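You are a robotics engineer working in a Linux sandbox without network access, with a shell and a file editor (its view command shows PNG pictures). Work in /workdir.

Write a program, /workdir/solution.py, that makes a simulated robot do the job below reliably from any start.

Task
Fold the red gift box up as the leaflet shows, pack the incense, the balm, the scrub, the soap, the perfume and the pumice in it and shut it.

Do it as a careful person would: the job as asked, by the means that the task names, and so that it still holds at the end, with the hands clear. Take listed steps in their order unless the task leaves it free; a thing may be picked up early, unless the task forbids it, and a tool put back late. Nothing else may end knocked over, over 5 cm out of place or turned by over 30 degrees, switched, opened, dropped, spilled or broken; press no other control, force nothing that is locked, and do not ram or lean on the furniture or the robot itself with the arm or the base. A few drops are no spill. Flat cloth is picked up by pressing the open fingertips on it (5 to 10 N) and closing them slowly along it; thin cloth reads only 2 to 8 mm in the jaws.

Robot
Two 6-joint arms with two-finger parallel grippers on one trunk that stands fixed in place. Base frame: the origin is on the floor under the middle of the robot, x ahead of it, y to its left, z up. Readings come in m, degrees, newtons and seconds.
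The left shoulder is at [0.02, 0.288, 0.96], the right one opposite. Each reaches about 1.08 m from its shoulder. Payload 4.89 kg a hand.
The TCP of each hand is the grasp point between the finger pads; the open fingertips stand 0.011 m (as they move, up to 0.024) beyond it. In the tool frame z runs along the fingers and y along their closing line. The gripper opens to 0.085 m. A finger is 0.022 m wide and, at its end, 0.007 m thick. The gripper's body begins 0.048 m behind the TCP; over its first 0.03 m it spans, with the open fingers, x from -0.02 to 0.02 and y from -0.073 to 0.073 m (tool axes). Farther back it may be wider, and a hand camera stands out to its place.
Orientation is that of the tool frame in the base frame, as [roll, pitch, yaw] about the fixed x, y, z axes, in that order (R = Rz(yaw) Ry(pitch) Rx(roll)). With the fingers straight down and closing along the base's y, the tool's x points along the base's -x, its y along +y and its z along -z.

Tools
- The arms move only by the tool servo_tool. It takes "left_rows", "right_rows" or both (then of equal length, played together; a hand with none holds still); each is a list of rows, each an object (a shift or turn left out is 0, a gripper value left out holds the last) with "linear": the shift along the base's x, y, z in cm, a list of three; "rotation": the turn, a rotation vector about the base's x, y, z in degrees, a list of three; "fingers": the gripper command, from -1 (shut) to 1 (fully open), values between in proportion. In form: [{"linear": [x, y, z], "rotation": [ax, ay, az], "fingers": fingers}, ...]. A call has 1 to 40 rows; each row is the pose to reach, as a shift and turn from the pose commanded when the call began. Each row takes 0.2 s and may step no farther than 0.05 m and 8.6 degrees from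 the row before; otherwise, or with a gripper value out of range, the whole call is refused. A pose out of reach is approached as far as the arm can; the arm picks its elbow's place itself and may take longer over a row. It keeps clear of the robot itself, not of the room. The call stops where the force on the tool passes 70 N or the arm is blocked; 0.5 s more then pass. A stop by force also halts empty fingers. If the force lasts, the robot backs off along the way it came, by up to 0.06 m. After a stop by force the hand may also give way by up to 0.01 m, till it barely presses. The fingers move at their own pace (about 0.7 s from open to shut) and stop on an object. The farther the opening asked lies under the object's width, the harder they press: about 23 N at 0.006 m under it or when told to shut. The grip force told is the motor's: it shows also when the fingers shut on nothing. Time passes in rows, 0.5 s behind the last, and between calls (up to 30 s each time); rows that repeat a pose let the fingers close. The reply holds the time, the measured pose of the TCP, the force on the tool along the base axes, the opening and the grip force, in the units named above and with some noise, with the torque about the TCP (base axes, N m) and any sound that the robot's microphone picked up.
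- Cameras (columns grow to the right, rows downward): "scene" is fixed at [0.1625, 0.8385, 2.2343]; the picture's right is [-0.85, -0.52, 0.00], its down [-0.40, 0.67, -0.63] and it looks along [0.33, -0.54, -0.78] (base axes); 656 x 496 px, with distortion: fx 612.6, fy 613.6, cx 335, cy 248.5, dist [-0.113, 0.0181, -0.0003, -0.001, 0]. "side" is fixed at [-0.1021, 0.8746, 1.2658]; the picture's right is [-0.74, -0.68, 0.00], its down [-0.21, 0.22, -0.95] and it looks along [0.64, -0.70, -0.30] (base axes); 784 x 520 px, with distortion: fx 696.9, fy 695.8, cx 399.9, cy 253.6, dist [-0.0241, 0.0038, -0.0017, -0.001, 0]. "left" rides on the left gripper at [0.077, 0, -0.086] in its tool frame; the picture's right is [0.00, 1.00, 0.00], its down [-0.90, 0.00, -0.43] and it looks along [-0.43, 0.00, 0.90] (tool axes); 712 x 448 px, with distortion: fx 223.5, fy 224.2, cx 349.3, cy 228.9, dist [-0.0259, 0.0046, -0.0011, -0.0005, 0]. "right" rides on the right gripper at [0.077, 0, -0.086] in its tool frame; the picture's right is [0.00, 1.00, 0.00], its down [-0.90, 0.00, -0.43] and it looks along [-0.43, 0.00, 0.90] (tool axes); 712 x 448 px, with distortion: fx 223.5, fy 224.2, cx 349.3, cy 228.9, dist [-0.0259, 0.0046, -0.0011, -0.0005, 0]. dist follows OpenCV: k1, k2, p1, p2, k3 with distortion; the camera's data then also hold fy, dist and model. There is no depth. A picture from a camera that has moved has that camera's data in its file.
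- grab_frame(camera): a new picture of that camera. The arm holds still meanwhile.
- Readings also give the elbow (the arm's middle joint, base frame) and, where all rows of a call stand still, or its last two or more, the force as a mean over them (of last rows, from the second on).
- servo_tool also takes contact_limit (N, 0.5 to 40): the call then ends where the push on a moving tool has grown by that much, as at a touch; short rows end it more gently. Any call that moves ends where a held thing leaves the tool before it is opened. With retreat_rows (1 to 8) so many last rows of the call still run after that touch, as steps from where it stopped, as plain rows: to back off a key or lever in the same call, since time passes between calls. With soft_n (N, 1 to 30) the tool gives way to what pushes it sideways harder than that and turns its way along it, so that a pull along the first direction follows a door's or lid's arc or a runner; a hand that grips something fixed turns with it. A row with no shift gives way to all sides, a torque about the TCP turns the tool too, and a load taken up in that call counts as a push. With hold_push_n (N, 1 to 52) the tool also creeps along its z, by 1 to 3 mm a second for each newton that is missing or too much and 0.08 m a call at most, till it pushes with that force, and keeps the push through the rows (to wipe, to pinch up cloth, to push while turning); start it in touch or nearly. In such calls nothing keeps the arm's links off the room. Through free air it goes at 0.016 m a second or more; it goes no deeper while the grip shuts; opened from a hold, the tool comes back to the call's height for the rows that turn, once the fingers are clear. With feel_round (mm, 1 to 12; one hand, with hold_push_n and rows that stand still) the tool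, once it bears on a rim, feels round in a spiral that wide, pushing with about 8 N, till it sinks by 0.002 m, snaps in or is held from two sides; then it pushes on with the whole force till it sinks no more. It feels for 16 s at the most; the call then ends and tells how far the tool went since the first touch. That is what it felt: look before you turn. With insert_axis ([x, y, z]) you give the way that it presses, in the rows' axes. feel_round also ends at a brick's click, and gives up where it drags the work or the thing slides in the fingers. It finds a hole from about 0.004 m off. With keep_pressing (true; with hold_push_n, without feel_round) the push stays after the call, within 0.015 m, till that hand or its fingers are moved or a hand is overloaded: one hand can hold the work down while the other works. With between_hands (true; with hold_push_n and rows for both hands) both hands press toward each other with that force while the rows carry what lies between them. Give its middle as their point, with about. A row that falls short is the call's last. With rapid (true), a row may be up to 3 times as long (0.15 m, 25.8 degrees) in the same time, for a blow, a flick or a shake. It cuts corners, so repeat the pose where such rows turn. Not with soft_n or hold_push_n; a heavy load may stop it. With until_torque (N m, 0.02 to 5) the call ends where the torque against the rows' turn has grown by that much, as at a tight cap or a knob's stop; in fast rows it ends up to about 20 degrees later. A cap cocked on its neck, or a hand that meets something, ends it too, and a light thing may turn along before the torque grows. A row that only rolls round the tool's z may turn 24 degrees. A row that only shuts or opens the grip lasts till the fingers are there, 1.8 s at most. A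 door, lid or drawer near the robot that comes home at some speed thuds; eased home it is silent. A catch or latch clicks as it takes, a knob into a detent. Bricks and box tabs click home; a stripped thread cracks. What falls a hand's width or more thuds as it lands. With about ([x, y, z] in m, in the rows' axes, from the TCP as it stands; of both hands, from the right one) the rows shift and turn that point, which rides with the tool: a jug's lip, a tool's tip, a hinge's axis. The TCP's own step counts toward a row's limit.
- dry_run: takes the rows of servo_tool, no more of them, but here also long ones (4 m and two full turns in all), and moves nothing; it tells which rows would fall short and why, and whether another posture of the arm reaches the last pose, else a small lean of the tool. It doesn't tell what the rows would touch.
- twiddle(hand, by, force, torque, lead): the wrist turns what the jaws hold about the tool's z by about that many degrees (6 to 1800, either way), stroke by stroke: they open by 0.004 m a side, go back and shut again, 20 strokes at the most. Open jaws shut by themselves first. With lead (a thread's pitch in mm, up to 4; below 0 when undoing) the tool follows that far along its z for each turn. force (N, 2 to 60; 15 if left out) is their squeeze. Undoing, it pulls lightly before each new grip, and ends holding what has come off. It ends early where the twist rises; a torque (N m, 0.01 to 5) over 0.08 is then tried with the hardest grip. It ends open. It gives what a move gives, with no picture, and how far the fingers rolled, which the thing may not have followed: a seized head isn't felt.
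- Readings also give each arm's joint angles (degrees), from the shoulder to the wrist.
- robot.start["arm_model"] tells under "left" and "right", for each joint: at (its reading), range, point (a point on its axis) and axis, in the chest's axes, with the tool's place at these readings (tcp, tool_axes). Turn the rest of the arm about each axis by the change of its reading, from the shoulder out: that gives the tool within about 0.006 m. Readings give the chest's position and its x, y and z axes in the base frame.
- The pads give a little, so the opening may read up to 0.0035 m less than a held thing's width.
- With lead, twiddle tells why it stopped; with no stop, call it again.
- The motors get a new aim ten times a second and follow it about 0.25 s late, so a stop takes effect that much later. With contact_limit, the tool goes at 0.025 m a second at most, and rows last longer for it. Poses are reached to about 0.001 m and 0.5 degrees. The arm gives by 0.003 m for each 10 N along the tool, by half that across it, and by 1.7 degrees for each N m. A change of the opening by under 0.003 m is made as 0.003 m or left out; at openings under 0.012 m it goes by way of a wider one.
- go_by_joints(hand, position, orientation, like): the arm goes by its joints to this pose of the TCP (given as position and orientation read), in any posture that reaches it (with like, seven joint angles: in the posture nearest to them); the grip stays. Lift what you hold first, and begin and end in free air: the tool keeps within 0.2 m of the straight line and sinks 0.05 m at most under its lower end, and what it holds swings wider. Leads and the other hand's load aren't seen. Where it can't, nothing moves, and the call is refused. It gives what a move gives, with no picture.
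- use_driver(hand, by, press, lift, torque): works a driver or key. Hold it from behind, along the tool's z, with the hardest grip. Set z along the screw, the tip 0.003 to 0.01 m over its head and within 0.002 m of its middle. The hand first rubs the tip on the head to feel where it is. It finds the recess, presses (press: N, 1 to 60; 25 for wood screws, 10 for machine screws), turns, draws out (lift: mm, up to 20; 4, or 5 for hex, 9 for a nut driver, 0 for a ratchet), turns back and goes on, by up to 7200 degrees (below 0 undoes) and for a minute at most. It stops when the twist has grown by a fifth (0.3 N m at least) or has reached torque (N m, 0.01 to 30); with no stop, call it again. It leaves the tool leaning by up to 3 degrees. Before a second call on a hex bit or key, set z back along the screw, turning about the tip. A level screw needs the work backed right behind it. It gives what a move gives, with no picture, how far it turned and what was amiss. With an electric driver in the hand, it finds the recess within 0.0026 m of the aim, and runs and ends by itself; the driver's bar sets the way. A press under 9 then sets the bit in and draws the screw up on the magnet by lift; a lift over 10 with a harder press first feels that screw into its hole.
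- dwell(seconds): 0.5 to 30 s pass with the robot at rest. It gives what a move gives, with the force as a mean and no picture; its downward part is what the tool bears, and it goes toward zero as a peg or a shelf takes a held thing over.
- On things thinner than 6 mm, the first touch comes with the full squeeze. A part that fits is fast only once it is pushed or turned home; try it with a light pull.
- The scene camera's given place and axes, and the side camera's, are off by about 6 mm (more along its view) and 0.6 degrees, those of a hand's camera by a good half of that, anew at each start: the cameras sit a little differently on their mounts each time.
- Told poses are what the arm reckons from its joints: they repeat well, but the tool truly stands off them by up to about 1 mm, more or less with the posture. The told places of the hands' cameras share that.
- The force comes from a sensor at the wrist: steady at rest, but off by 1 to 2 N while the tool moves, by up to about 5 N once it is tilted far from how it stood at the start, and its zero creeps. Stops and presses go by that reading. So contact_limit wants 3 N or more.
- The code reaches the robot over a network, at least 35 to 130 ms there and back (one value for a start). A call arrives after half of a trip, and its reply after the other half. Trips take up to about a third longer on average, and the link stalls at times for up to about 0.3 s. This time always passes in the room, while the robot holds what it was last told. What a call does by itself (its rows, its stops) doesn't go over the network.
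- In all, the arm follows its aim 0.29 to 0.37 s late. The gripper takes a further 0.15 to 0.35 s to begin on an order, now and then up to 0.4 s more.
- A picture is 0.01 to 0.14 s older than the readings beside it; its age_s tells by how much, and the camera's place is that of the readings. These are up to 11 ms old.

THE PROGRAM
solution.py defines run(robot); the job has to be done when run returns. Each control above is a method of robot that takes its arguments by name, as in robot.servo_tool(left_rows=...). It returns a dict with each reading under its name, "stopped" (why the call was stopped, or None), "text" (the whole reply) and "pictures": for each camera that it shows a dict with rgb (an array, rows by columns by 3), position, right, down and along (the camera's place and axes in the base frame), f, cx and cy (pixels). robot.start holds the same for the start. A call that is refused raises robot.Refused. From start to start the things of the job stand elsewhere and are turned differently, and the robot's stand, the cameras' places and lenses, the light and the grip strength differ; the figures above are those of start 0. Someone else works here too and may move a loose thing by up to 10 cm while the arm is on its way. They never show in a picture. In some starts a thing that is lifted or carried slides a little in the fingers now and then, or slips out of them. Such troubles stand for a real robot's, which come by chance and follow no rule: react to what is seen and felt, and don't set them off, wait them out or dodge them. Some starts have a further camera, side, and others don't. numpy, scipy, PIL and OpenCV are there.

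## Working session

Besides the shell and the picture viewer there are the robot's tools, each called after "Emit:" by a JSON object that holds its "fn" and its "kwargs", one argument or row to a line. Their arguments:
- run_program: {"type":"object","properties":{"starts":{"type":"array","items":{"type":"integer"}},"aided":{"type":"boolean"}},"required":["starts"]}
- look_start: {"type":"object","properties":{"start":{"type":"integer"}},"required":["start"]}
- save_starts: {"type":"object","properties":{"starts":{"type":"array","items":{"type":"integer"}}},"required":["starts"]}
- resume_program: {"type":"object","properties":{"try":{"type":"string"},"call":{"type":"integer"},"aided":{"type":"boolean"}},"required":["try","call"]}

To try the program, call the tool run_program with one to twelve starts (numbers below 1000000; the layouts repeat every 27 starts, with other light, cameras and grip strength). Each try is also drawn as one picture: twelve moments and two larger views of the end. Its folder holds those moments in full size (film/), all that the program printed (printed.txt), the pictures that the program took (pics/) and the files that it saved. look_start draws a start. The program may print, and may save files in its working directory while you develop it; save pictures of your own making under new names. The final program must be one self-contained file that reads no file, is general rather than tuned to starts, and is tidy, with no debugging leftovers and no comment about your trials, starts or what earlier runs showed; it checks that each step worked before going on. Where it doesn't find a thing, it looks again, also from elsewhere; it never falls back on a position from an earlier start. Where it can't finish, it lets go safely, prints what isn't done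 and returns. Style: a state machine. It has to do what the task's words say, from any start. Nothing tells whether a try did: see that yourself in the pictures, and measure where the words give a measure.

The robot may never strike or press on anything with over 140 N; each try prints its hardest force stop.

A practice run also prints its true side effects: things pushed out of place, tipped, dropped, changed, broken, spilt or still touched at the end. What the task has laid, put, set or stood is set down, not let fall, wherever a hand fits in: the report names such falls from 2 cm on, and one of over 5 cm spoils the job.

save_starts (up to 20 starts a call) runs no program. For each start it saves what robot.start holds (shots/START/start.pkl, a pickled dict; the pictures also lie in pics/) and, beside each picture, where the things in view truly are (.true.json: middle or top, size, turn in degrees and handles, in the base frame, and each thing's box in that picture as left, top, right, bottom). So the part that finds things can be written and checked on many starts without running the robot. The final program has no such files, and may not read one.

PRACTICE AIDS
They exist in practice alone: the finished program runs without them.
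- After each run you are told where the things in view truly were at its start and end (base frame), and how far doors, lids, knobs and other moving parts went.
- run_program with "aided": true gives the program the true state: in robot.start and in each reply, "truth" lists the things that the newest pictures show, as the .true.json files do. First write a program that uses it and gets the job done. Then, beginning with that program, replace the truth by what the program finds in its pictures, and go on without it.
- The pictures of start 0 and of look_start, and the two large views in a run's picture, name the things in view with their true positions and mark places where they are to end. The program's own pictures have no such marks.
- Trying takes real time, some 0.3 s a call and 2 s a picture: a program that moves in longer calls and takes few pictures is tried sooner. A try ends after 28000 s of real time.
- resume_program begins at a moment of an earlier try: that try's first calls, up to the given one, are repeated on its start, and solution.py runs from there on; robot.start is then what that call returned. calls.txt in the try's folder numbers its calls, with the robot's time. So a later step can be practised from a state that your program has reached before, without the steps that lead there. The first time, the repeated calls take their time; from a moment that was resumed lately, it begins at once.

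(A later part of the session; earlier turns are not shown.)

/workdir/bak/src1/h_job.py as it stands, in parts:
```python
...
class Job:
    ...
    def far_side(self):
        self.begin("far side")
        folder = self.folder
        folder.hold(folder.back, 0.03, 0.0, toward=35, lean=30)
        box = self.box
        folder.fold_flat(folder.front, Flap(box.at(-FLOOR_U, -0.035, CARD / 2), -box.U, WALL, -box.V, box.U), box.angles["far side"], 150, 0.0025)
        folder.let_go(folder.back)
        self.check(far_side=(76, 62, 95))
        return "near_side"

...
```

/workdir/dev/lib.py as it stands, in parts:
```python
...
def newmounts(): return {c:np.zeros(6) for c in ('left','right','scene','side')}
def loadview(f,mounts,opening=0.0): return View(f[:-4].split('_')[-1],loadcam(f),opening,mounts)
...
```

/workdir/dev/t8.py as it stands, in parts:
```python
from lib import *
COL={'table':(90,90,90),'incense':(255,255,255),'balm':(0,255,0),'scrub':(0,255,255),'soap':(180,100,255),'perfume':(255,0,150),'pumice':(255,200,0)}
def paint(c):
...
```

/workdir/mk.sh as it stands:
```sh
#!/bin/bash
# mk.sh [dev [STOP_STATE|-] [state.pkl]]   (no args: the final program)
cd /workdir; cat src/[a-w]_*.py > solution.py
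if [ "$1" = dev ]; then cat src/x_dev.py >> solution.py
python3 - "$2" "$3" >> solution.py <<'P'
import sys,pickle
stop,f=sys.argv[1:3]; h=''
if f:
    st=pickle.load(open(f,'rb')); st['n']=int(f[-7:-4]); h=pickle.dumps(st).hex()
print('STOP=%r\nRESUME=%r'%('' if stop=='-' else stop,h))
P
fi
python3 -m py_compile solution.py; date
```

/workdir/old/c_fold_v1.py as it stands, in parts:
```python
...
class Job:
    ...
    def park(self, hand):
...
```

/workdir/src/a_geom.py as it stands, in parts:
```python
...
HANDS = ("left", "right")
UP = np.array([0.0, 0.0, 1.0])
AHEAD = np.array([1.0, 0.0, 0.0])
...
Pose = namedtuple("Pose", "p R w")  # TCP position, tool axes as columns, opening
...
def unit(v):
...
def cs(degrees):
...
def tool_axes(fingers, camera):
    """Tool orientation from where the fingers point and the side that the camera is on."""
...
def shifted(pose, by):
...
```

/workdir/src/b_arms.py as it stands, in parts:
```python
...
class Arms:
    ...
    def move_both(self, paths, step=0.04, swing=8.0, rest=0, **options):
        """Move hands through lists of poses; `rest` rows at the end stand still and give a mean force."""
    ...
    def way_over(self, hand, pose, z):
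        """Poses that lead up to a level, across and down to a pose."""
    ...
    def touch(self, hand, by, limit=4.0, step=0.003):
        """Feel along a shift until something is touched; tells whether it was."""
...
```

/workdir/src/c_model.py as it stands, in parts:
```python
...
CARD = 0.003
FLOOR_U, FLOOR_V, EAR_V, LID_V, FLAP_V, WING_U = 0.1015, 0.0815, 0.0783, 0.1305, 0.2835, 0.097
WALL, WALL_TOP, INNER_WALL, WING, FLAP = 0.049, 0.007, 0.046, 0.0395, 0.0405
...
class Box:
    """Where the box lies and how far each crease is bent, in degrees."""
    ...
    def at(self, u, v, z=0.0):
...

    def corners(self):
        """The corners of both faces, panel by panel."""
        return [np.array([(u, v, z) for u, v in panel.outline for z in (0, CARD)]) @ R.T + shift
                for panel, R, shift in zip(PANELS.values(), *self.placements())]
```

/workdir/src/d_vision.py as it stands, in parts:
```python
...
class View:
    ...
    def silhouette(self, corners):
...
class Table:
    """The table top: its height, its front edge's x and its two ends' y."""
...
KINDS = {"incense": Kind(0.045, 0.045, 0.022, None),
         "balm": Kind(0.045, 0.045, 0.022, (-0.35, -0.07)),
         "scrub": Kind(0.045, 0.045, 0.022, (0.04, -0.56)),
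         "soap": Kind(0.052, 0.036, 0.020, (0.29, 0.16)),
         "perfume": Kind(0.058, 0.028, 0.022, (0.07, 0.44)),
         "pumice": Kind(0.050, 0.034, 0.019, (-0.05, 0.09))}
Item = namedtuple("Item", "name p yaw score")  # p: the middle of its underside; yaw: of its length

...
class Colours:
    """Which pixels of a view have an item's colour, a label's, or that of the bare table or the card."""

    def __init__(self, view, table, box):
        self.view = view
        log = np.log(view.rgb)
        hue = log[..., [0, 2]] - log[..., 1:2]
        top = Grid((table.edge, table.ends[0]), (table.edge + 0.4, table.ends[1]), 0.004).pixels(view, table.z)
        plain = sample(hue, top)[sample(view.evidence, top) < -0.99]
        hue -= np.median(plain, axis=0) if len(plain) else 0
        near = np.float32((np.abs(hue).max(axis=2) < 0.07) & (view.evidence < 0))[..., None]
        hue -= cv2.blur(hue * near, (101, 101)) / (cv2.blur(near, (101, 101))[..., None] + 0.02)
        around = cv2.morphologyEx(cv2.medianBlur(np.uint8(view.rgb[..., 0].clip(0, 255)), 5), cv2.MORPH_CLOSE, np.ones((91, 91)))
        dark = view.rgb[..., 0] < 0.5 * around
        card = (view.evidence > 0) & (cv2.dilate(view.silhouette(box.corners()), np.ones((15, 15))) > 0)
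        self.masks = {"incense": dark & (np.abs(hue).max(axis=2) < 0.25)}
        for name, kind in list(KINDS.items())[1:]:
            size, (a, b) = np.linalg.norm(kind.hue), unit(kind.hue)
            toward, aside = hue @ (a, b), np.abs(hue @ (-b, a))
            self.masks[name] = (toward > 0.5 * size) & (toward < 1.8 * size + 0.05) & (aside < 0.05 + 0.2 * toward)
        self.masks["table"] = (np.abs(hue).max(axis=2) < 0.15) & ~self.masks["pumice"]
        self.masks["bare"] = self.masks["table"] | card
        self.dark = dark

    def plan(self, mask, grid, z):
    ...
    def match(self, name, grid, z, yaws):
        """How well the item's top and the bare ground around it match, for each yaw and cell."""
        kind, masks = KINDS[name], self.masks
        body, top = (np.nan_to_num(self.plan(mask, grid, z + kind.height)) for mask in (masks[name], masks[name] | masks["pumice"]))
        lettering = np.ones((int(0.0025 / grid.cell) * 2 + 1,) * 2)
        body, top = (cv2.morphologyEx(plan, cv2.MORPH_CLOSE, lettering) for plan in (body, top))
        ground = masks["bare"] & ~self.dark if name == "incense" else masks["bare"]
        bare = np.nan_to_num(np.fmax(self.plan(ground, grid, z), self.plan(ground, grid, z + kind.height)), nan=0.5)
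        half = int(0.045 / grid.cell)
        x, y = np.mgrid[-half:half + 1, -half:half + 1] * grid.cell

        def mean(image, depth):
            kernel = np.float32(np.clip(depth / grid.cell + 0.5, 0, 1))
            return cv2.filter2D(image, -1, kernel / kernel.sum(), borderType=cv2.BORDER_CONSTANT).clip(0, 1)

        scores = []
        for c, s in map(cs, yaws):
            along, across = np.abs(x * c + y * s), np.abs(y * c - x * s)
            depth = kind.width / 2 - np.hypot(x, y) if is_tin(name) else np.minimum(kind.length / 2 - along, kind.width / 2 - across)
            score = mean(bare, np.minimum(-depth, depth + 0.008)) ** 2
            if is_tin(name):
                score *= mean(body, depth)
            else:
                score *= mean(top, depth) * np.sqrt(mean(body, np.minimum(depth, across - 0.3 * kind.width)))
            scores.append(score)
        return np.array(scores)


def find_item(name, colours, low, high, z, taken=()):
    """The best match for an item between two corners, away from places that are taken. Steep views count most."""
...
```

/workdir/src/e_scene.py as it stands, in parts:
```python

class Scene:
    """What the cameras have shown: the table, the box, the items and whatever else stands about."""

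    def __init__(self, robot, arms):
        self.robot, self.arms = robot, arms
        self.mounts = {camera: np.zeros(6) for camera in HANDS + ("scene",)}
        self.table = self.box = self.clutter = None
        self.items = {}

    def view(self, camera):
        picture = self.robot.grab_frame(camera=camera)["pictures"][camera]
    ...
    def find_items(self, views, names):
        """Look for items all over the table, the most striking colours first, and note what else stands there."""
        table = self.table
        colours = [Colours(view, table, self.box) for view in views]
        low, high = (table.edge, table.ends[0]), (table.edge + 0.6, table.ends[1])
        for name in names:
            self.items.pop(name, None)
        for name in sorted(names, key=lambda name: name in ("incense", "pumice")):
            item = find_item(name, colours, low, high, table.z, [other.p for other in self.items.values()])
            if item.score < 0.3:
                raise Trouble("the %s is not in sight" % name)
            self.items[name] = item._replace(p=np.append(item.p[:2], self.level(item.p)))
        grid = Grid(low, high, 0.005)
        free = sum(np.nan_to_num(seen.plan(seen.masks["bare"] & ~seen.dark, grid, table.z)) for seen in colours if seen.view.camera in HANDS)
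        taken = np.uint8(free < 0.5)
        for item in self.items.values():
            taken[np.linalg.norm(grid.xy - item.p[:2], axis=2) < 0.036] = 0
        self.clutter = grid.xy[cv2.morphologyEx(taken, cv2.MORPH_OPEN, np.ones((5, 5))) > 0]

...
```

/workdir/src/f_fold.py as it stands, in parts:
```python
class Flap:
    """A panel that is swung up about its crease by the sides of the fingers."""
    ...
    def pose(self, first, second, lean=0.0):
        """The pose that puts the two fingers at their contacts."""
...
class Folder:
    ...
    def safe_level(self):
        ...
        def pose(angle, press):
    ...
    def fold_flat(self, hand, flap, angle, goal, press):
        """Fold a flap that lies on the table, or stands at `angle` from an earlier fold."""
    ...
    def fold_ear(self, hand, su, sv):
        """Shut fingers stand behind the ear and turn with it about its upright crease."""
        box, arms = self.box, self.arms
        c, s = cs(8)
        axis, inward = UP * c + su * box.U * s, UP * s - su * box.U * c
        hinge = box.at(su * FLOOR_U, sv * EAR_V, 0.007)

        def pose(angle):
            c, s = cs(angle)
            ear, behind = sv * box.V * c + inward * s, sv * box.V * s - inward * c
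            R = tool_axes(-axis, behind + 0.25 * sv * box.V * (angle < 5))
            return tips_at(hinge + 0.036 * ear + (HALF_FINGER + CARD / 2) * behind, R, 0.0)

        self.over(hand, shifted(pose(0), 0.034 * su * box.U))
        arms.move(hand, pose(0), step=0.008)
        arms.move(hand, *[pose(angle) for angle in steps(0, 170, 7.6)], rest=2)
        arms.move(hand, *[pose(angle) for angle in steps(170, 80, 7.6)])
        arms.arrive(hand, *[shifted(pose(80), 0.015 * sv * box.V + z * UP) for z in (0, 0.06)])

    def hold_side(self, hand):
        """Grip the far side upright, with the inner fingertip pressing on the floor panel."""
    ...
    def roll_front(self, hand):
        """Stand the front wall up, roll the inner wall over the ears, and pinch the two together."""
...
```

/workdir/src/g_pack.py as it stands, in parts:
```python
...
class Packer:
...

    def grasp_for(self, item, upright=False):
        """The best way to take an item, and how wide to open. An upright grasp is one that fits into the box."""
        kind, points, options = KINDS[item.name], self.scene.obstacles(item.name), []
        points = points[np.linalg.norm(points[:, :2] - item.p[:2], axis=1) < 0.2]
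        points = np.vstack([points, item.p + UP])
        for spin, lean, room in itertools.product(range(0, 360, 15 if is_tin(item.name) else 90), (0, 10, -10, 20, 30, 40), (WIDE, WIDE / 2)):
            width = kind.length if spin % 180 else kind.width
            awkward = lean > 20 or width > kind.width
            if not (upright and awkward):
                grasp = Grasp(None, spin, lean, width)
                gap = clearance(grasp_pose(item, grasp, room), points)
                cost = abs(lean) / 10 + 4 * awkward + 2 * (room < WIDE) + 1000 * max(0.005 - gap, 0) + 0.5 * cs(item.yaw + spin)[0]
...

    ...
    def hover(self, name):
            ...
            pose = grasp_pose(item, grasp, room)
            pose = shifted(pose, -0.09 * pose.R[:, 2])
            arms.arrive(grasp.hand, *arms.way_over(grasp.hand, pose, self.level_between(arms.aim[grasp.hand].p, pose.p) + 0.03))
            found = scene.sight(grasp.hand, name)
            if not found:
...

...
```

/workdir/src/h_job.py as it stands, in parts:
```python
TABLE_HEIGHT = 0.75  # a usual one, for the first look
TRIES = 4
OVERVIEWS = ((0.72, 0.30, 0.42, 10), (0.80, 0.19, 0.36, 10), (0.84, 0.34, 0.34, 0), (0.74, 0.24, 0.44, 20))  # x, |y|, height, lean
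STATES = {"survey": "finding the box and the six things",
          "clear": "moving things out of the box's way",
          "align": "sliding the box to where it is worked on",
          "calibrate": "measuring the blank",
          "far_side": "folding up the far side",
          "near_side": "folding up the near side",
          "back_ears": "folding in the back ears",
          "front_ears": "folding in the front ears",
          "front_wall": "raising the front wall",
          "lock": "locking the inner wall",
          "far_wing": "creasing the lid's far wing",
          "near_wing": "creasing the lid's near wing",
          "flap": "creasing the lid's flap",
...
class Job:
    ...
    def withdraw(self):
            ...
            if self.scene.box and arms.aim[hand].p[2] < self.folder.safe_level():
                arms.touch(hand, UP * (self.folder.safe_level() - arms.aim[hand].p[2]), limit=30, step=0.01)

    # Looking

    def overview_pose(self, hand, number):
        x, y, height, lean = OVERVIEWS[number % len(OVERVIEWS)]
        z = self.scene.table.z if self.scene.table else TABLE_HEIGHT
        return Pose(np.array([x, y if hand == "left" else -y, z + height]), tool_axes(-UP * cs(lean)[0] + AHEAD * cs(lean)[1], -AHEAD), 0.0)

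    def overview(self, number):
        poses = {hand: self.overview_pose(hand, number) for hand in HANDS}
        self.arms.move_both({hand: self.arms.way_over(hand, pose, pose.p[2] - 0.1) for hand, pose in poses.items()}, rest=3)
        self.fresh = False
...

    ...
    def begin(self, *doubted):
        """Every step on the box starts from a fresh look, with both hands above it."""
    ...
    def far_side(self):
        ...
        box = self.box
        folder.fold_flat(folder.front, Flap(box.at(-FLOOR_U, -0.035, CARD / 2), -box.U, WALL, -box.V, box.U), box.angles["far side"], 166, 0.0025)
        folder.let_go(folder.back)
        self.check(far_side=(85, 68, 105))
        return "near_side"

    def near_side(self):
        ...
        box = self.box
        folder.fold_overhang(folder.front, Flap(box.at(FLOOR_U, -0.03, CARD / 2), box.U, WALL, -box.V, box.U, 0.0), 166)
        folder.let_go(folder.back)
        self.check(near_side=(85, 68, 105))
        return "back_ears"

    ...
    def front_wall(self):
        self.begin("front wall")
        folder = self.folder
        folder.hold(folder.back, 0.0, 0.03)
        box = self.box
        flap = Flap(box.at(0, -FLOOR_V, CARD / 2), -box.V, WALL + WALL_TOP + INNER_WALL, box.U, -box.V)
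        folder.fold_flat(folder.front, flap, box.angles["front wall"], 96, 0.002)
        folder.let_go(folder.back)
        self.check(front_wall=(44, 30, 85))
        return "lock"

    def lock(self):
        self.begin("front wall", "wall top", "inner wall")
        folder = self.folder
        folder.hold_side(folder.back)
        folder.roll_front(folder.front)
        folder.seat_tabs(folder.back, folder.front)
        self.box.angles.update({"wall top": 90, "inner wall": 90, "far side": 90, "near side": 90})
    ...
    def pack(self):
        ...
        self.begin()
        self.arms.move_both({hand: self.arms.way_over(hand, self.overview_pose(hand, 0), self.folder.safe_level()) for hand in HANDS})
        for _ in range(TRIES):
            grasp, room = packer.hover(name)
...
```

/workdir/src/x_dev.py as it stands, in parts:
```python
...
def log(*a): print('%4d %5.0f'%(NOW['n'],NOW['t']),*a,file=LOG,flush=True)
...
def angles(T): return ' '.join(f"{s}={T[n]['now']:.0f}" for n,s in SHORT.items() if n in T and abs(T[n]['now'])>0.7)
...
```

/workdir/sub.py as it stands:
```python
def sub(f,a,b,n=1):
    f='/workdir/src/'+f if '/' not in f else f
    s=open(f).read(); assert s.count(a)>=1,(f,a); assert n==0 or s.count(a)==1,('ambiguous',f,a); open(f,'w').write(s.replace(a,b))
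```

```bash
cd /workdir && cat >> dev/lib.py <<'E'
import pickle
def load_state(f):
    st=pickle.load(open(f,'rb')); m=newmounts(); m.update(st['mounts']); tab=Table.__new__(Table); vars(tab).update(st['table'])
    return m,tab,Box(*st['box']),{k:Item(*v) for k,v in st['items'].items()}
E
cat > dev/t9.py <<'E'
from t8 import *
m,tab,b,items=load_state('/workdir/runs/036_start3/state_391.pkl')
rows=[]
for f in ('402_right','420_left','437_left','440_left','458_right')[0:]:
    pass
top=[];bot=[]
for f in sys.argv[1:]:
    v=loadview(f'/workdir/runs/036_start3/pics/{f}.png',m,0.05); c=Colours(v,tab,b)
    top.append(np.uint8(v.rgb[20:320,170:530,::-1].clip(0,255))); bot.append(paint(c)[20:320,170:530])
cv2.imwrite('/workdir/a.png',np.vstack([np.hstack(top),np.hstack(bot)]))
E
ls runs/036_start3/pics | grep png | tail -22 | tr '\n' ' '; cd dev; python3 t9.py 418_left 437_left 440_left 458_right
```

```text
369_left.png 370_right.png 372_left.png 373_right.png 374_scene.png 383_left.png 384_right.png 388_left.png 399_left.png 401_left.png 402_right.png 405_left.png 418_left.png 420_left.png 421_right.png 424_left.png 437_left.png 440_left.png 442_left.png 443_right.png 446_right.png 458_right.png 
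```

View /workdir/a.png

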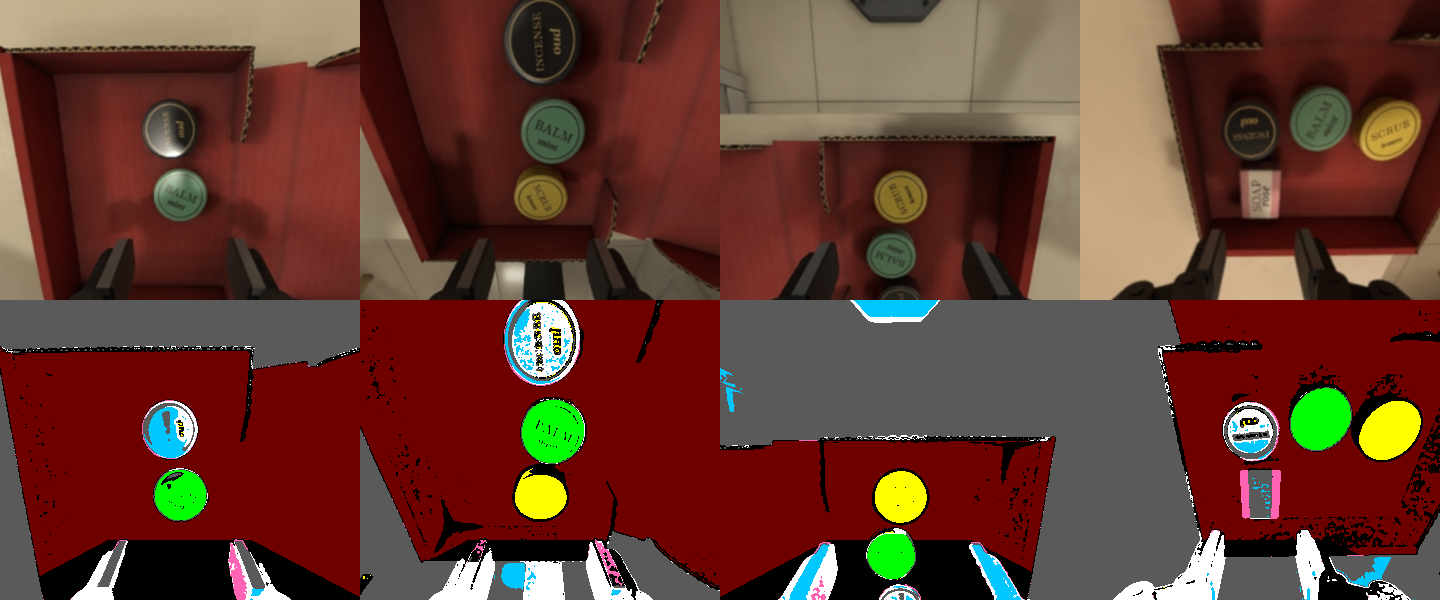

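```bash
cd /workdir && python3 - <<'E'
from sub import sub
sub('d_vision.py','''        self.masks["table"] = (np.abs(hue).max(axis=2) < 0.15) & ~self.masks["pumice"]
        self.masks["bare"] = self.masks["table"] | card
        self.dark = dark
''','''        tray = view.silhouette([box.tray()]) > 0
        coloured = np.any([self.masks[name] for name in KINDS if name not in GREYS], axis=0)
        grey = tray & ~coloured & (view.rgb[..., 0] < 1.6 * view.rgb[..., 1])
        for name in GREYS:
            self.masks[name] = np.where(tray, grey, self.masks[name])
        table_top = (np.abs(hue).max(axis=2) < 0.15) & ~self.masks["pumice"]
        self.masks["bare"] = np.where(tray, ~grey, table_top | card)
        self.dark = dark & ~tray
''')
sub('d_vision.py','''        ground = masks["bare"] & ~self.dark if name == "incense" else masks["bare"]
''','''        ground = masks["bare"] & ~masks[name] & ~(self.dark & (name == "incense"))
''')
sub('d_vision.py','''Item = namedtuple(''','''GREYS = ("incense", "pumice")
Item = namedtuple(''')
sub('d_vision.py','''    """Which pixels of a view have an item's colour, a label's, or that of the bare table or the card."""''','''    """Which pixels of a view have an item's colour, and which show bare ground. Labels have the pumice's colour."""''')
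sub('e_scene.py','''key=lambda name: name in ("incense", "pumice")''','''key=GREYS.__contains__''')
sub('c_model.py','''    def corners(self):''','''    def tray(self):
        """The corners of the space over the floor panel that the items fill."""
        return np.array([self.at(u, v, z) for u in (-0.098, 0.098) for v in (-0.072, 0.075) for z in (CARD, 0.025)])

    def corners(self):''')
sub('dev/t8.py',"'table':(90,90,90),","")
# near side, ears
sub('h_job.py','box.angles["far side"], 166, 0.0025)','box.angles["far side"], 150, 0.0025)')
sub('h_job.py','-box.V, box.U, 0.0), 166)','-box.V, box.U, 0.0), 157)')
sub('h_job.py','far_side=(85, 68, 105)','far_side=(76, 60, 100)')
sub('h_job.py','near_side=(85, 68, 105)','near_side=(78, 60, 100)')
sub('f_fold.py','0.034 * su * box.U','0.044 * su * box.U')
sub('h_job.py','''        self.begin("front wall", "wall top", "inner wall")
        folder = self.folder
        folder.hold_side(folder.back)
        folder.roll_front(folder.front)
''','''        self.begin("front wall")
        folder = self.folder
        folder.hold_side(folder.back)
        box = self.box
        folder.fold_flat(folder.front, Flap(box.at(FLOOR_U, -0.03, CARD / 2), box.U, WALL, -box.V, box.U, 0.0), 70, 90, 0.002)
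        box.angles.update({"wall top": 38, "inner wall": 20})
        folder.roll_front(folder.front)
''')
# parking
sub('g_pack.py','''            pose = shifted(pose, -0.09 * pose.R[:, 2])
''','''            pose = shifted(pose, -0.09 * pose.R[:, 2])
            self.park(*(hand for hand in HANDS if hand != grasp.hand))
''')
sub('g_pack.py','''    def grasp_for(self''','''    def park(self, *hands):
        """Take hands up and out of the way."""
        arms, level = self.arms, self.scene.table.z
        poses = {hand: overview_pose(hand, 0, level) for hand in hands}
        paths = {hand: arms.way_over(hand, pose, level + 0.25) for hand, pose in poses.items() if np.linalg.norm(pose.p - arms.aim[hand].p) > 0.01}
        if paths:
            arms.move_both(paths)

    def grasp_for(self''')
sub('h_job.py','''    def overview_pose(self, hand, number):
        x, y, height, lean = OVERVIEWS[number % len(OVERVIEWS)]
        z = self.scene.table.z if self.scene.table else TABLE_HEIGHT
        return Pose(np.array([x, y if hand == "left" else -y, z + height]), tool_axes(-UP * cs(lean)[0] + AHEAD * cs(lean)[1], -AHEAD), 0.0)

''','')
sub('h_job.py','''        poses = {hand: self.overview_pose(hand, number) for hand in HANDS}
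''','''        level = self.scene.table.z if self.scene.table else TABLE_HEIGHT
        poses = {hand: overview_pose(hand, number, level) for hand in HANDS}
''')
sub('h_job.py','''OVERVIEWS = ((0.72, 0.30, 0.42, 10), (0.80, 0.19, 0.36, 10), (0.84, 0.34, 0.34, 0), (0.74, 0.24, 0.44, 20))  # x, |y|, height, lean
''','')
sub('e_scene.py','''

class Scene:''','''

OVERVIEWS = ((0.72, 0.30, 0.42, 10), (0.80, 0.19, 0.36, 10), (0.84, 0.34, 0.34, 0), (0.74, 0.24, 0.44, 20))  # x, |y|, height, lean


def overview_pose(hand, number, table):
    """One of the poses from which a hand's camera sees its half of the table."""
    x, y, height, lean = OVERVIEWS[number % len(OVERVIEWS)]
    c, s = cs(lean)
    return Pose(np.array([x, y if hand == "left" else -y, table + height]), tool_axes(-UP * c + AHEAD * s, -AHEAD), 0.0)


class Scene:''')
sub('h_job.py','''        self.arms.move_both({hand: self.arms.way_over(hand, self.overview_pose(hand, 0), self.folder.safe_level()) for hand in HANDS})
''','')
sub('h_job.py','''                arms.touch(hand, UP * (self.folder.safe_level() - arms.aim[hand].p[2]), limit=30, step=0.01)
''','''                arms.touch(hand, UP * (self.folder.safe_level() - arms.aim[hand].p[2]), limit=30, step=0.01)
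        apart = (arms.aim["left"].p - arms.aim["right"].p) * (1, 1, 0)
        if np.linalg.norm(apart) < 0.25:
            arms.move_both({hand: [shifted(arms.aim[hand], way * unit(apart))] for hand, way in zip(HANDS, (0.06, -0.06))})
''')
E
cat > dev/t9.py <<'E'
from t8 import *
m,tab,b,items=load_state('/workdir/runs/036_start3/state_391.pkl')
T={'incense':(.809,.016),'balm':(.756,.008),'scrub':(.701,.017),'soap':(.802,.074)}
for f,names in (('399_left',1),('418_left',2),('437_left',3),('440_left',3),('458_right',4),('442_left',3),('443_right',3)):
    v=loadview(f'/workdir/runs/036_start3/pics/{f}.png',m,0.05); c=Colours(v,tab,b); out=[]
    for n in list(T)[:names]:
        p=np.array(T[n]); it=find_item(n,[c],p-0.03,p+0.03,tab.z+CARD,[np.array(T[o]) for o in list(T)[:names] if o!=n])
        out.append('%s %.2f %s %.0f'%(n,it.score,(1000*(it.p[:2]-p)).round(0),it.yaw))
    for n in list(KINDS)[names:]:
        it=find_item(n,[c],b.origin[:2]-0.13,b.origin[:2]+0.13,tab.z+CARD,[np.array(T[o]) for o in list(T)[:names]]); out.append('(%s %.2f)'%(n,it.score))
    print(f,*out)
E
cd dev; python3 t9.py
```

```text
399_left incense 0.87 [1. 0.] 0 (balm 0.00) (scrub 0.00) (soap 0.07) (perfume 0.00) (pumice 0.29)
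418_left incense 0.89 [ 1. -0.] 0 balm 0.78 [ 1. -0.] 0 (scrub 0.01) (soap 0.05) (perfume 0.00) (pumice 0.22)
437_left incense 0.90 [ 1. -1.] 0 balm 0.78 [ 0. -0.] 0 scrub 0.84 [ 0. -0.] 0 (soap 0.05) (perfume 0.00) (pumice 0.20)
440_left incense 0.00 [-68. -70.] 0 balm 0.00 [-120. -118.] 0 scrub 0.82 [ 2. -0.] 0 (soap 0.00) (perfume 0.00) (pumice 0.04)
458_right incense 0.87 [-1.  0.] 0 balm 0.85 [-0.  1.] 0 scrub 0.90 [-0.  0.] 0 soap 0.76 [-0.  1.] 90 (perfume 0.00) (pumice 0.23)
442_left incense 0.00 [-120. -120.] 0 balm 0.00 [-124. -124.] 0 scrub 0.00 [-124. -124.] 0 (soap 0.04) (perfume 0.00) (pumice 0.22)
443_right incense 0.00 [-124. -124.] 0 balm 0.00 [-124. -124.] 0 scrub 0.00 [-124. -124.] 0 (soap 0.00) (perfume 0.00) (pumice 0.00)
```

```bash
cd /workdir && ./mk.sh dev
cat > lg.sh <<'E'
#!/bin/bash
# lg.sh RUN [from [to]] : brief log (no servo lines); lg.sh -v RUN from to : all lines; lg.sh -t RUN: troubles only
V=0; if [ "$1" = -v ]; then V=1; shift; fi
if [ "$1" = -t ]; then for d in /workdir/runs/$2*; do echo "== $d $(tail -1 $d/log.txt | cut -c1-40)"; grep "TROUBLE\|heard\|passed\|blocked" $d/log.txt | grep -v "click, click" | cut -c1-${W:-170}; done; exit; fi
for d in /workdir/runs/$1*; do echo "== $d"; awk -v a=${2:-0} -v b=${3:-99999} -v V=$V '{ if ($1 ~ /^[0-9]+$/) n=$1; if (n>=a && n<=b && (V || $3!="." || /heard|blocked|passed/)) print }' $d/log.txt | cut -c1-${W:-200}; done
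E
```

```text
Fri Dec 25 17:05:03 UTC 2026
```

Emit:
{"fn": "run_program", "kwargs": {
  "starts": [3,8,0,20],
  "aided": true
}}

```text
start 3: the program ran to its end; ended at 598 s after 286 calls; force stops 0; side effects: none; picture: runs/037_start3/film.png
truly, at the start (base frame, m): red gift box middle [0.755, 0.047, 0.741], turned -175.0 degrees; incense middle [1.02, 0.349, 0.751], turned 4.0 degrees; red gift box inside top [0.755, 0.045, 0.743], turned -175.0 degrees; balm middle [0.828, 0.366, 0.751], turned 72.0 degrees; scrub middle [0.908, 0.261, 0.751], turned 23.0 degrees; soap middle [0.93, -0.348, 0.75], turned -129.0 degrees; perfume middle [0.732, -0.415, 0.751], turned -44.0 degrees; pumice middle [0.83, -0.407, 0.749], turned -4.0 degrees; red gift box right lid wing middle [0.658, -0.173, 0.741], turned to 0.0 degrees (shut 90.0, open 0.0); red gift box lid flap middle [0.782, -0.256, 0.741], turned to 0.0 degrees (shut 90.0, open 0.0); red gift box right back ear middle [0.639, -0.069, 0.741], turned to 0.0 degrees (shut 90.0, open 0.0); red gift box lid middle [0.773, -0.159, 0.741], turned to 0.0 degrees (shut 90.0, open 0.0); red gift box right front ear middle [0.62, 0.143, 0.741], turned to -0.0 degrees (shut 90.0, open 0.0); red gift box inner wall middle [0.741, 0.208, 0.741], turned to -0.0 degrees (shut 90.0, open 0.0); red gift box back wall middle [0.764, -0.059, 0.741], turned to -0.0 degrees (shut 90.0, open 0.0); red gift box wall top middle [0.743, 0.181, 0.741], turned to -0.0 degrees (shut 90.0, open 0.0)
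truly, at the end (base frame, m): red gift box middle [0.698, 0.038, 0.742], turned -179.0 degrees; incense middle [1.02, 0.349, 0.751], turned 4.0 degrees; red gift box inside top [0.698, 0.037, 0.743], turned -179.0 degrees; balm middle [0.828, 0.366, 0.751], turned 72.0 degrees; scrub middle [0.908, 0.261, 0.751], turned 23.0 degrees; soap middle [0.93, -0.348, 0.75], turned -129.0 degrees; perfume middle [0.732, -0.415, 0.751], turned -44.0 degrees; pumice middle [0.83, -0.407, 0.749], turned -4.0 degrees; red gift box wall top middle [0.696, 0.117, 0.79], turned to 95.0 degrees (shut 90.0, open 0.0); red gift box front wall middle [0.696, 0.12, 0.766], turned to 89.5 degrees (shut 90.0, open 0.0); red gift box inner wall middle [0.696, 0.114, 0.766], turned to 85.4 degrees (shut 90.0, open 0.0); red gift box lid flap middle [0.705, -0.265, 0.742], turned to 0.1 degrees (shut 90.0, open 0.0); red gift box right front ear middle [0.624, 0.115, 0.766], turned to 89.6 degrees (shut 90.0, open 0.0); red gift box left front ear middle [0.767, 0.118, 0.765], turned to 89.6 degrees (shut 90.0, open 0.0); red gift box lid middle [0.702, -0.169, 0.741], turned to 0.0 degrees (shut 90.0, open 0.0); red gift box left lid wing middle [0.818, -0.169, 0.742], turned to 0.2 degrees (shut 90.0, open 0.0)
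truly, parts that move: red gift box right lid wing turns from 90 (shut) to 0 (open) degrees: 0 at the start, 0 to 0.1 on the way, 0.1 at the end; red gift box lid flap turns from 90 (shut) to 0 (open) degrees: 0 at the start, 0 to 0.2 on the way, 0.1 at the end; red gift box right back ear turns from 90 (shut) to 0 (open) degrees: 0 at the start, -33.3 to 166 on the way, 86.5 at the end; red gift box lid turns from 90 (shut) to 0 (open) degrees: 0 at the start, 0 to 0.1 on the way, 0 at the end; red gift box right front ear turns from 90 (shut) to 0 (open) degrees: -0 at the start, -33.3 to 166.1 on the way, 89.6 at the end; red gift box inner wall turns from 90 (shut) to 0 (open) degrees: -0 at the start, -0 to 110.7 on the way, 85.4 at the end; red gift box back wall turns from 90 (shut) to 0 (open) degrees: -0 at the start, -0.2 to 0.1 on the way, 0.1 at the end; red gift box wall top turns from 90 (shut) to 0 (open) degrees: -0 at the start, -0 to 95.1 on the way, 95 at the end
Trouble in locking the inner wall: the front wall stands at 130 degrees
Trouble in locking the inner wall: the tabs didn't click home
Trouble in locking the inner wall: the tabs didn't click home
Trouble in locking the inner wall: the box lies away from its place
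Not done: locking the inner wall; creasing the lid's far wing; creasing the lid's near wing; creasing the lid's flap; raising the back wall; packing the six things; shutting the lid. Packed: nothing.

start 8: the program ran to its end; ended at 392 s after 186 calls; force stops 0; side effects: none; picture: runs/037_start8/film.png
truly, at the start (base frame, m): red gift box middle [0.776, -0.087, 0.741], turned -25.0 degrees; incense middle [0.662, 0.143, 0.751], turned -117.0 degrees; red gift box inside top [0.777, -0.085, 0.743], turned -25.0 degrees; balm middle [0.773, 0.338, 0.751], turned 97.0 degrees; scrub middle [0.951, 0.249, 0.751], turned 89.0 degrees; soap middle [0.876, -0.48, 0.75], turned 102.0 degrees; perfume middle [0.71, -0.438, 0.751], turned -9.0 degrees; pumice middle [0.873, -0.356, 0.749], turned 62.0 degrees; red gift box left back ear middle [0.706, 0.062, 0.741], turned to 0.0 degrees (shut 90.0, open 0.0); red gift box left lid wing middle [0.759, 0.153, 0.741], turned to 0.0 degrees (shut 90.0, open 0.0); red gift box left side middle [0.661, -0.034, 0.741], turned to 0.0 degrees (shut 90.0, open 0.0); red gift box inner wall middle [0.709, -0.234, 0.741], turned to -0.0 degrees (shut 90.0, open 0.0); red gift box wall top middle [0.72, -0.209, 0.741], turned to -0.0 degrees (shut 90.0, open 0.0); red gift box back wall middle [0.82, 0.01, 0.741], turned to -0.0 degrees (shut 90.0, open 0.0); red gift box lid middle [0.863, 0.101, 0.741], turned to 0.0 degrees (shut 90.0, open 0.0); red gift box left front ear middle [0.617, -0.132, 0.741], turned to -0.0 degrees (shut 90.0, open 0.0)
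truly, at the end (base frame, m): red gift box middle [0.636, -0.04, 0.741], turned -1.0 degrees; incense middle [0.657, 0.376, 0.751], turned -117.0 degrees; red gift box inside top [0.636, -0.038, 0.743], turned -1.0 degrees; balm middle [0.775, 0.376, 0.751], turned 98.0 degrees; scrub middle [0.951, 0.249, 0.751], turned 89.0 degrees; soap middle [0.876, -0.48, 0.75], turned 102.0 degrees; perfume middle [0.71, -0.438, 0.751], turned -9.0 degrees; pumice middle [0.873, -0.356, 0.749], turned 62.0 degrees; red gift box right side middle [0.745, -0.042, 0.765], turned to 73.9 degrees (shut 90.0, open 0.0); red gift box right back ear middle [0.749, 0.063, 0.764], turned to -5.4 degrees (shut 90.0, open 0.0); red gift box back wall middle [0.639, 0.066, 0.741], turned to 0.0 degrees (shut 90.0, open 0.0); red gift box right front ear middle [0.745, -0.15, 0.764], turned to -5.5 degrees (shut 90.0, open 0.0); red gift box left front ear middle [0.508, -0.145, 0.742], turned to 0.0 degrees (shut 90.0, open 0.0); red gift box left side middle [0.51, -0.037, 0.742], turned to 0.0 degrees (shut 90.0, open 0.0); red gift box front wall middle [0.634, -0.146, 0.742], turned to 0.0 degrees (shut 90.0, open 0.0); red gift box right lid wing middle [0.757, 0.168, 0.742], turned to 0.2 degrees (shut 90.0, open 0.0)
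truly, parts that move: red gift box left back ear turns from 90 (shut) to 0 (open) degrees: 0 at the start, 0 to 0 on the way, -0 at the end; red gift box left lid wing turns from 90 (shut) to 0 (open) degrees: 0 at the start, -0.4 to 0 on the way, 0 at the end; red gift box left side turns from 90 (shut) to 0 (open) degrees: 0 at the start, 0 to 0.1 on the way, 0 at the end; red gift box inner wall turns from 90 (shut) to 0 (open) degrees: -0 at the start, -0 to -0 on the way, -0 at the end; red gift box wall top turns from 90 (shut) to 0 (open) degrees: -0 at the start, -0 to 0.8 on the way, 0.7 at the end; red gift box back wall turns from 90 (shut) to 0 (open) degrees: -0 at the start, -0 to 0.1 on the way, 0 at the end; red gift box lid turns from 90 (shut) to 0 (open) degrees: 0 at the start, -0.1 to 0.1 on the way, -0 at the end; red gift box left front ear turns from 90 (shut) to 0 (open) degrees: -0 at the start, -0 to 0.1 on the way, 0 at the end
Trouble in folding up the near side: the right hand fell short
Trouble in folding up the near side: the right hand fell short
Trouble in folding up the near side: the right hand fell short
Trouble in folding up the near side: the right hand fell short
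Not done: folding up the near side; folding in the back ears; folding in the front ears; raising the front wall; locking the inner wall; creasing the lid's far wing; creasing the lid's near wing; creasing the lid's flap; raising the back wall; packing the six things; shutting the lid. Packed: nothing.

start 0: the program ran to its end; ended at 181 s after 71 calls; force stops 0; side effects: none; picture: runs/037_start0/film.png
truly, at the start (base frame, m): red gift box middle [0.83, -0.134, 0.741], turned -166.0 degrees; incense middle [0.763, 0.208, 0.751], turned 153.0 degrees; red gift box inside top [0.83, -0.136, 0.743], turned -166.0 degrees; balm middle [0.739, 0.299, 0.751], turned 5.0 degrees; scrub middle [0.874, 0.364, 0.751], turned -40.0 degrees; soap middle [0.769, -0.499, 0.75], turned -3.0 degrees; perfume middle [0.721, -0.35, 0.751], turned 93.0 degrees; pumice middle [0.659, -0.367, 0.749], turned -114.0 degrees; red gift box right back ear middle [0.733, -0.267, 0.741], turned to 0.0 degrees (shut 90.0, open 0.0); red gift box right lid wing middle [0.768, -0.366, 0.741], turned to 0.0 degrees (shut 90.0, open 0.0); red gift box right side middle [0.707, -0.165, 0.741], turned to 0.0 degrees (shut 90.0, open 0.0); red gift box right front ear middle [0.681, -0.06, 0.741], turned to -0.0 degrees (shut 90.0, open 0.0); red gift box back wall middle [0.855, -0.237, 0.741], turned to -0.0 degrees (shut 90.0, open 0.0); red gift box lid middle [0.88, -0.335, 0.741], turned to 0.0 degrees (shut 90.0, open 0.0); red gift box inner wall middle [0.791, 0.023, 0.741], turned to -0.0 degrees (shut 90.0, open 0.0); red gift box wall top middle [0.797, -0.004, 0.741], turned to -0.0 degrees (shut 90.0, open 0.0)
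truly, at the end (base frame, m): red gift box middle [0.83, -0.134, 0.741], turned -166.0 degrees; incense middle [0.934, 0.211, 0.751], turned -117.0 degrees; red gift box inside top [0.83, -0.136, 0.743], turned -166.0 degrees; balm middle [0.739, 0.299, 0.751], turned 5.0 degrees; scrub middle [0.874, 0.364, 0.751], turned -40.0 degrees; soap middle [0.769, -0.499, 0.75], turned -3.0 degrees; perfume middle [0.721, -0.35, 0.751], turned 93.0 degrees; pumice middle [0.659, -0.367, 0.749], turned -115.0 degrees; red gift box right lid wing middle [0.768, -0.366, 0.742], turned to 0.0 degrees (shut 90.0, open 0.0); red gift box right back ear middle [0.733, -0.267, 0.742], turned to 0.0 degrees (shut 90.0, open 0.0); red gift box lid middle [0.88, -0.335, 0.742], turned to -0.0 degrees (shut 90.0, open 0.0); red gift box back wall middle [0.855, -0.237, 0.742], turned to 0.0 degrees (shut 90.0, open 0.0); red gift box right side middle [0.707, -0.165, 0.742], turned to 0.0 degrees (shut 90.0, open 0.0); red gift box lid flap middle [0.903, -0.429, 0.741], turned to -0.0 degrees (shut 90.0, open 0.0); red gift box left lid wing middle [0.993, -0.31, 0.742], turned to -0.0 degrees (shut 90.0, open 0.0); red gift box right front ear middle [0.681, -0.06, 0.742], turned to -0.0 degrees (shut 90.0, open 0.0)
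truly, parts that move: red gift box right back ear turns from 90 (shut) to 0 (open) degrees: 0 at the start, 0 to 0 on the way, 0 at the end; red gift box right lid wing turns from 90 (shut) to 0 (open) degrees: 0 at the start, 0 to 0 on the way, 0 at the end; red gift box right side turns from 90 (shut) to 0 (open) degrees: 0 at the start, 0 to 0 on the way, 0 at the end; red gift box right front ear turns from 90 (shut) to 0 (open) degrees: -0 at the start, -0 to -0 on the way, -0 at the end; red gift box back wall turns from 90 (shut) to 0 (open) degrees: -0 at the start, -0 to -0 on the way, 0 at the end; red gift box lid turns from 90 (shut) to 0 (open) degrees: 0 at the start, 0 to 0 on the way, -0 at the end; red gift box inner wall turns from 90 (shut) to 0 (open) degrees: -0 at the start, -0 to -0 on the way, -0 at the end; red gift box wall top turns from 90 (shut) to 0 (open) degrees: -0 at the start, -0 to -0 on the way, -0 at the end
Trouble in moving things out of the box's way: a finger came down on something at the perfume
Trouble in moving things out of the box's way: a finger came down on something at the perfume
Trouble in moving things out of the box's way: a finger came down on something at the perfume
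Trouble in moving things out of the box's way: a finger came down on something at the perfume
Not done: measuring the blank; folding up the far side; folding up the near side; folding in the back ears; folding in the front ears; raising the front wall; locking the inner wall; creasing the lid's far wing; creasing the lid's near wing; creasing the lid's flap; raising the back wall; packing the six things; shutting the lid. Packed: nothing.

start 20: the program ran to its end; ended at 691 s after 325 calls; force stops 0; side effects: none; picture: runs/037_start20/film.png
truly, at the start (base frame, m): red gift box middle [0.836, -0.113, 0.741], turned 138.0 degrees; incense middle [0.972, 0.343, 0.751], turned -54.0 degrees; red gift box inside top [0.834, -0.114, 0.743], turned 138.0 degrees; balm middle [0.887, 0.324, 0.751], turned -111.0 degrees; scrub middle [0.757, 0.288, 0.751], turned -94.0 degrees; soap middle [0.857, -0.429, 0.75], turned -8.0 degrees; perfume middle [0.804, -0.508, 0.751], turned 154.0 degrees; pumice middle [1.029, -0.258, 0.749], turned -88.0 degrees; red gift box lid flap middle [0.632, -0.338, 0.741], turned to 0.0 degrees (shut 90.0, open 0.0); red gift box lid middle [0.697, -0.267, 0.741], turned to -0.0 degrees (shut 90.0, open 0.0); red gift box right lid wing middle [0.609, -0.192, 0.741], turned to 0.0 degrees (shut 90.0, open 0.0); red gift box left lid wing middle [0.781, -0.347, 0.741], turned to 0.0 degrees (shut 90.0, open 0.0); red gift box back wall middle [0.764, -0.192, 0.741], turned to -0.0 degrees (shut 90.0, open 0.0); red gift box right back ear middle [0.671, -0.107, 0.741], turned to 0.0 degrees (shut 90.0, open 0.0); red gift box left back ear middle [0.858, -0.276, 0.741], turned to 0.0 degrees (shut 90.0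, open 0.0)
truly, at the end (base frame, m): red gift box middle [0.692, 0.037, 0.742], turned -179.0 degrees; incense middle [0.972, 0.343, 0.751], turned -54.0 degrees; red gift box inside top [0.692, 0.035, 0.743], turned -179.0 degrees; balm middle [0.887, 0.324, 0.751], turned -111.0 degrees; scrub middle [0.75, 0.327, 0.751], turned -94.0 degrees; soap middle [0.857, -0.429, 0.75], turned -8.0 degrees; perfume middle [0.804, -0.508, 0.751], turned 154.0 degrees; pumice middle [1.029, -0.258, 0.749], turned -88.0 degrees; red gift box wall top middle [0.69, 0.115, 0.79], turned to 95.0 degrees (shut 90.0, open 0.0); red gift box front wall middle [0.69, 0.119, 0.766], turned to 89.5 degrees (shut 90.0, open 0.0); red gift box inner wall middle [0.69, 0.112, 0.766], turned to 85.4 degrees (shut 90.0, open 0.0); red gift box lid flap middle [0.7, -0.267, 0.742], turned to 0.3 degrees (shut 90.0, open 0.0); red gift box right front ear middle [0.618, 0.113, 0.766], turned to 89.6 degrees (shut 90.0, open 0.0); red gift box left front ear middle [0.762, 0.117, 0.765], turned to 89.6 degrees (shut 90.0, open 0.0); red gift box lid middle [0.697, -0.17, 0.741], turned to 0.0 degrees (shut 90.0, open 0.0); red gift box left lid wing middle [0.813, -0.17, 0.742], turned to 0.3 degrees (shut 90.0, open 0.0)
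truly, parts that move: red gift box lid flap turns from 90 (shut) to 0 (open) degrees: 0 at the start, 0 to 0.4 on the way, 0.3 at the end; red gift box lid turns from 90 (shut) to 0 (open) degrees: -0 at the start, -0 to 0.1 on the way, 0 at the end; red gift box right lid wing turns from 90 (shut) to 0 (open) degrees: 0 at the start, 0 to 0.1 on the way, 0.1 at the end; red gift box left lid wing turns from 90 (shut) to 0 (open) degrees: 0 at the start, 0 to 0.3 on the way, 0.3 at the end; red gift box back wall turns from 90 (shut) to 0 (open) degrees: -0 at the start, -0.1 to 0.1 on the way, 0.1 at the end; red gift box right back ear turns from 90 (shut) to 0 (open) degrees: 0 at the start, -31.9 to 166.8 on the way, 88 at the end; red gift box left back ear turns from 90 (shut) to 0 (open) degrees: 0 at the start, -20.3 to 168 on the way, 88.1 at the end; red gift box right side turns from 90 (shut) to 0 (open) degrees: 0 at the start, 0 to 148.4 on the way, 90 at the end
Trouble in finding the box and the six things: the table's edge is not in sight
Trouble in finding the box and the six things: the table's edge is not in sight
Trouble in finding the box and the six things: the table's edge is not in sight
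Trouble in locking the inner wall: the front wall stands at 124 degrees
Trouble in locking the inner wall: the box lies away from its place
Trouble in locking the inner wall: the tabs didn't click home
Trouble in locking the inner wall: the box lies away from its place
Not done: locking the inner wall; creasing the lid's far wing; creasing the lid's near wing; creasing the lid's flap; raising the back wall; packing the six things; shutting the lid. Packed: nothing.
```

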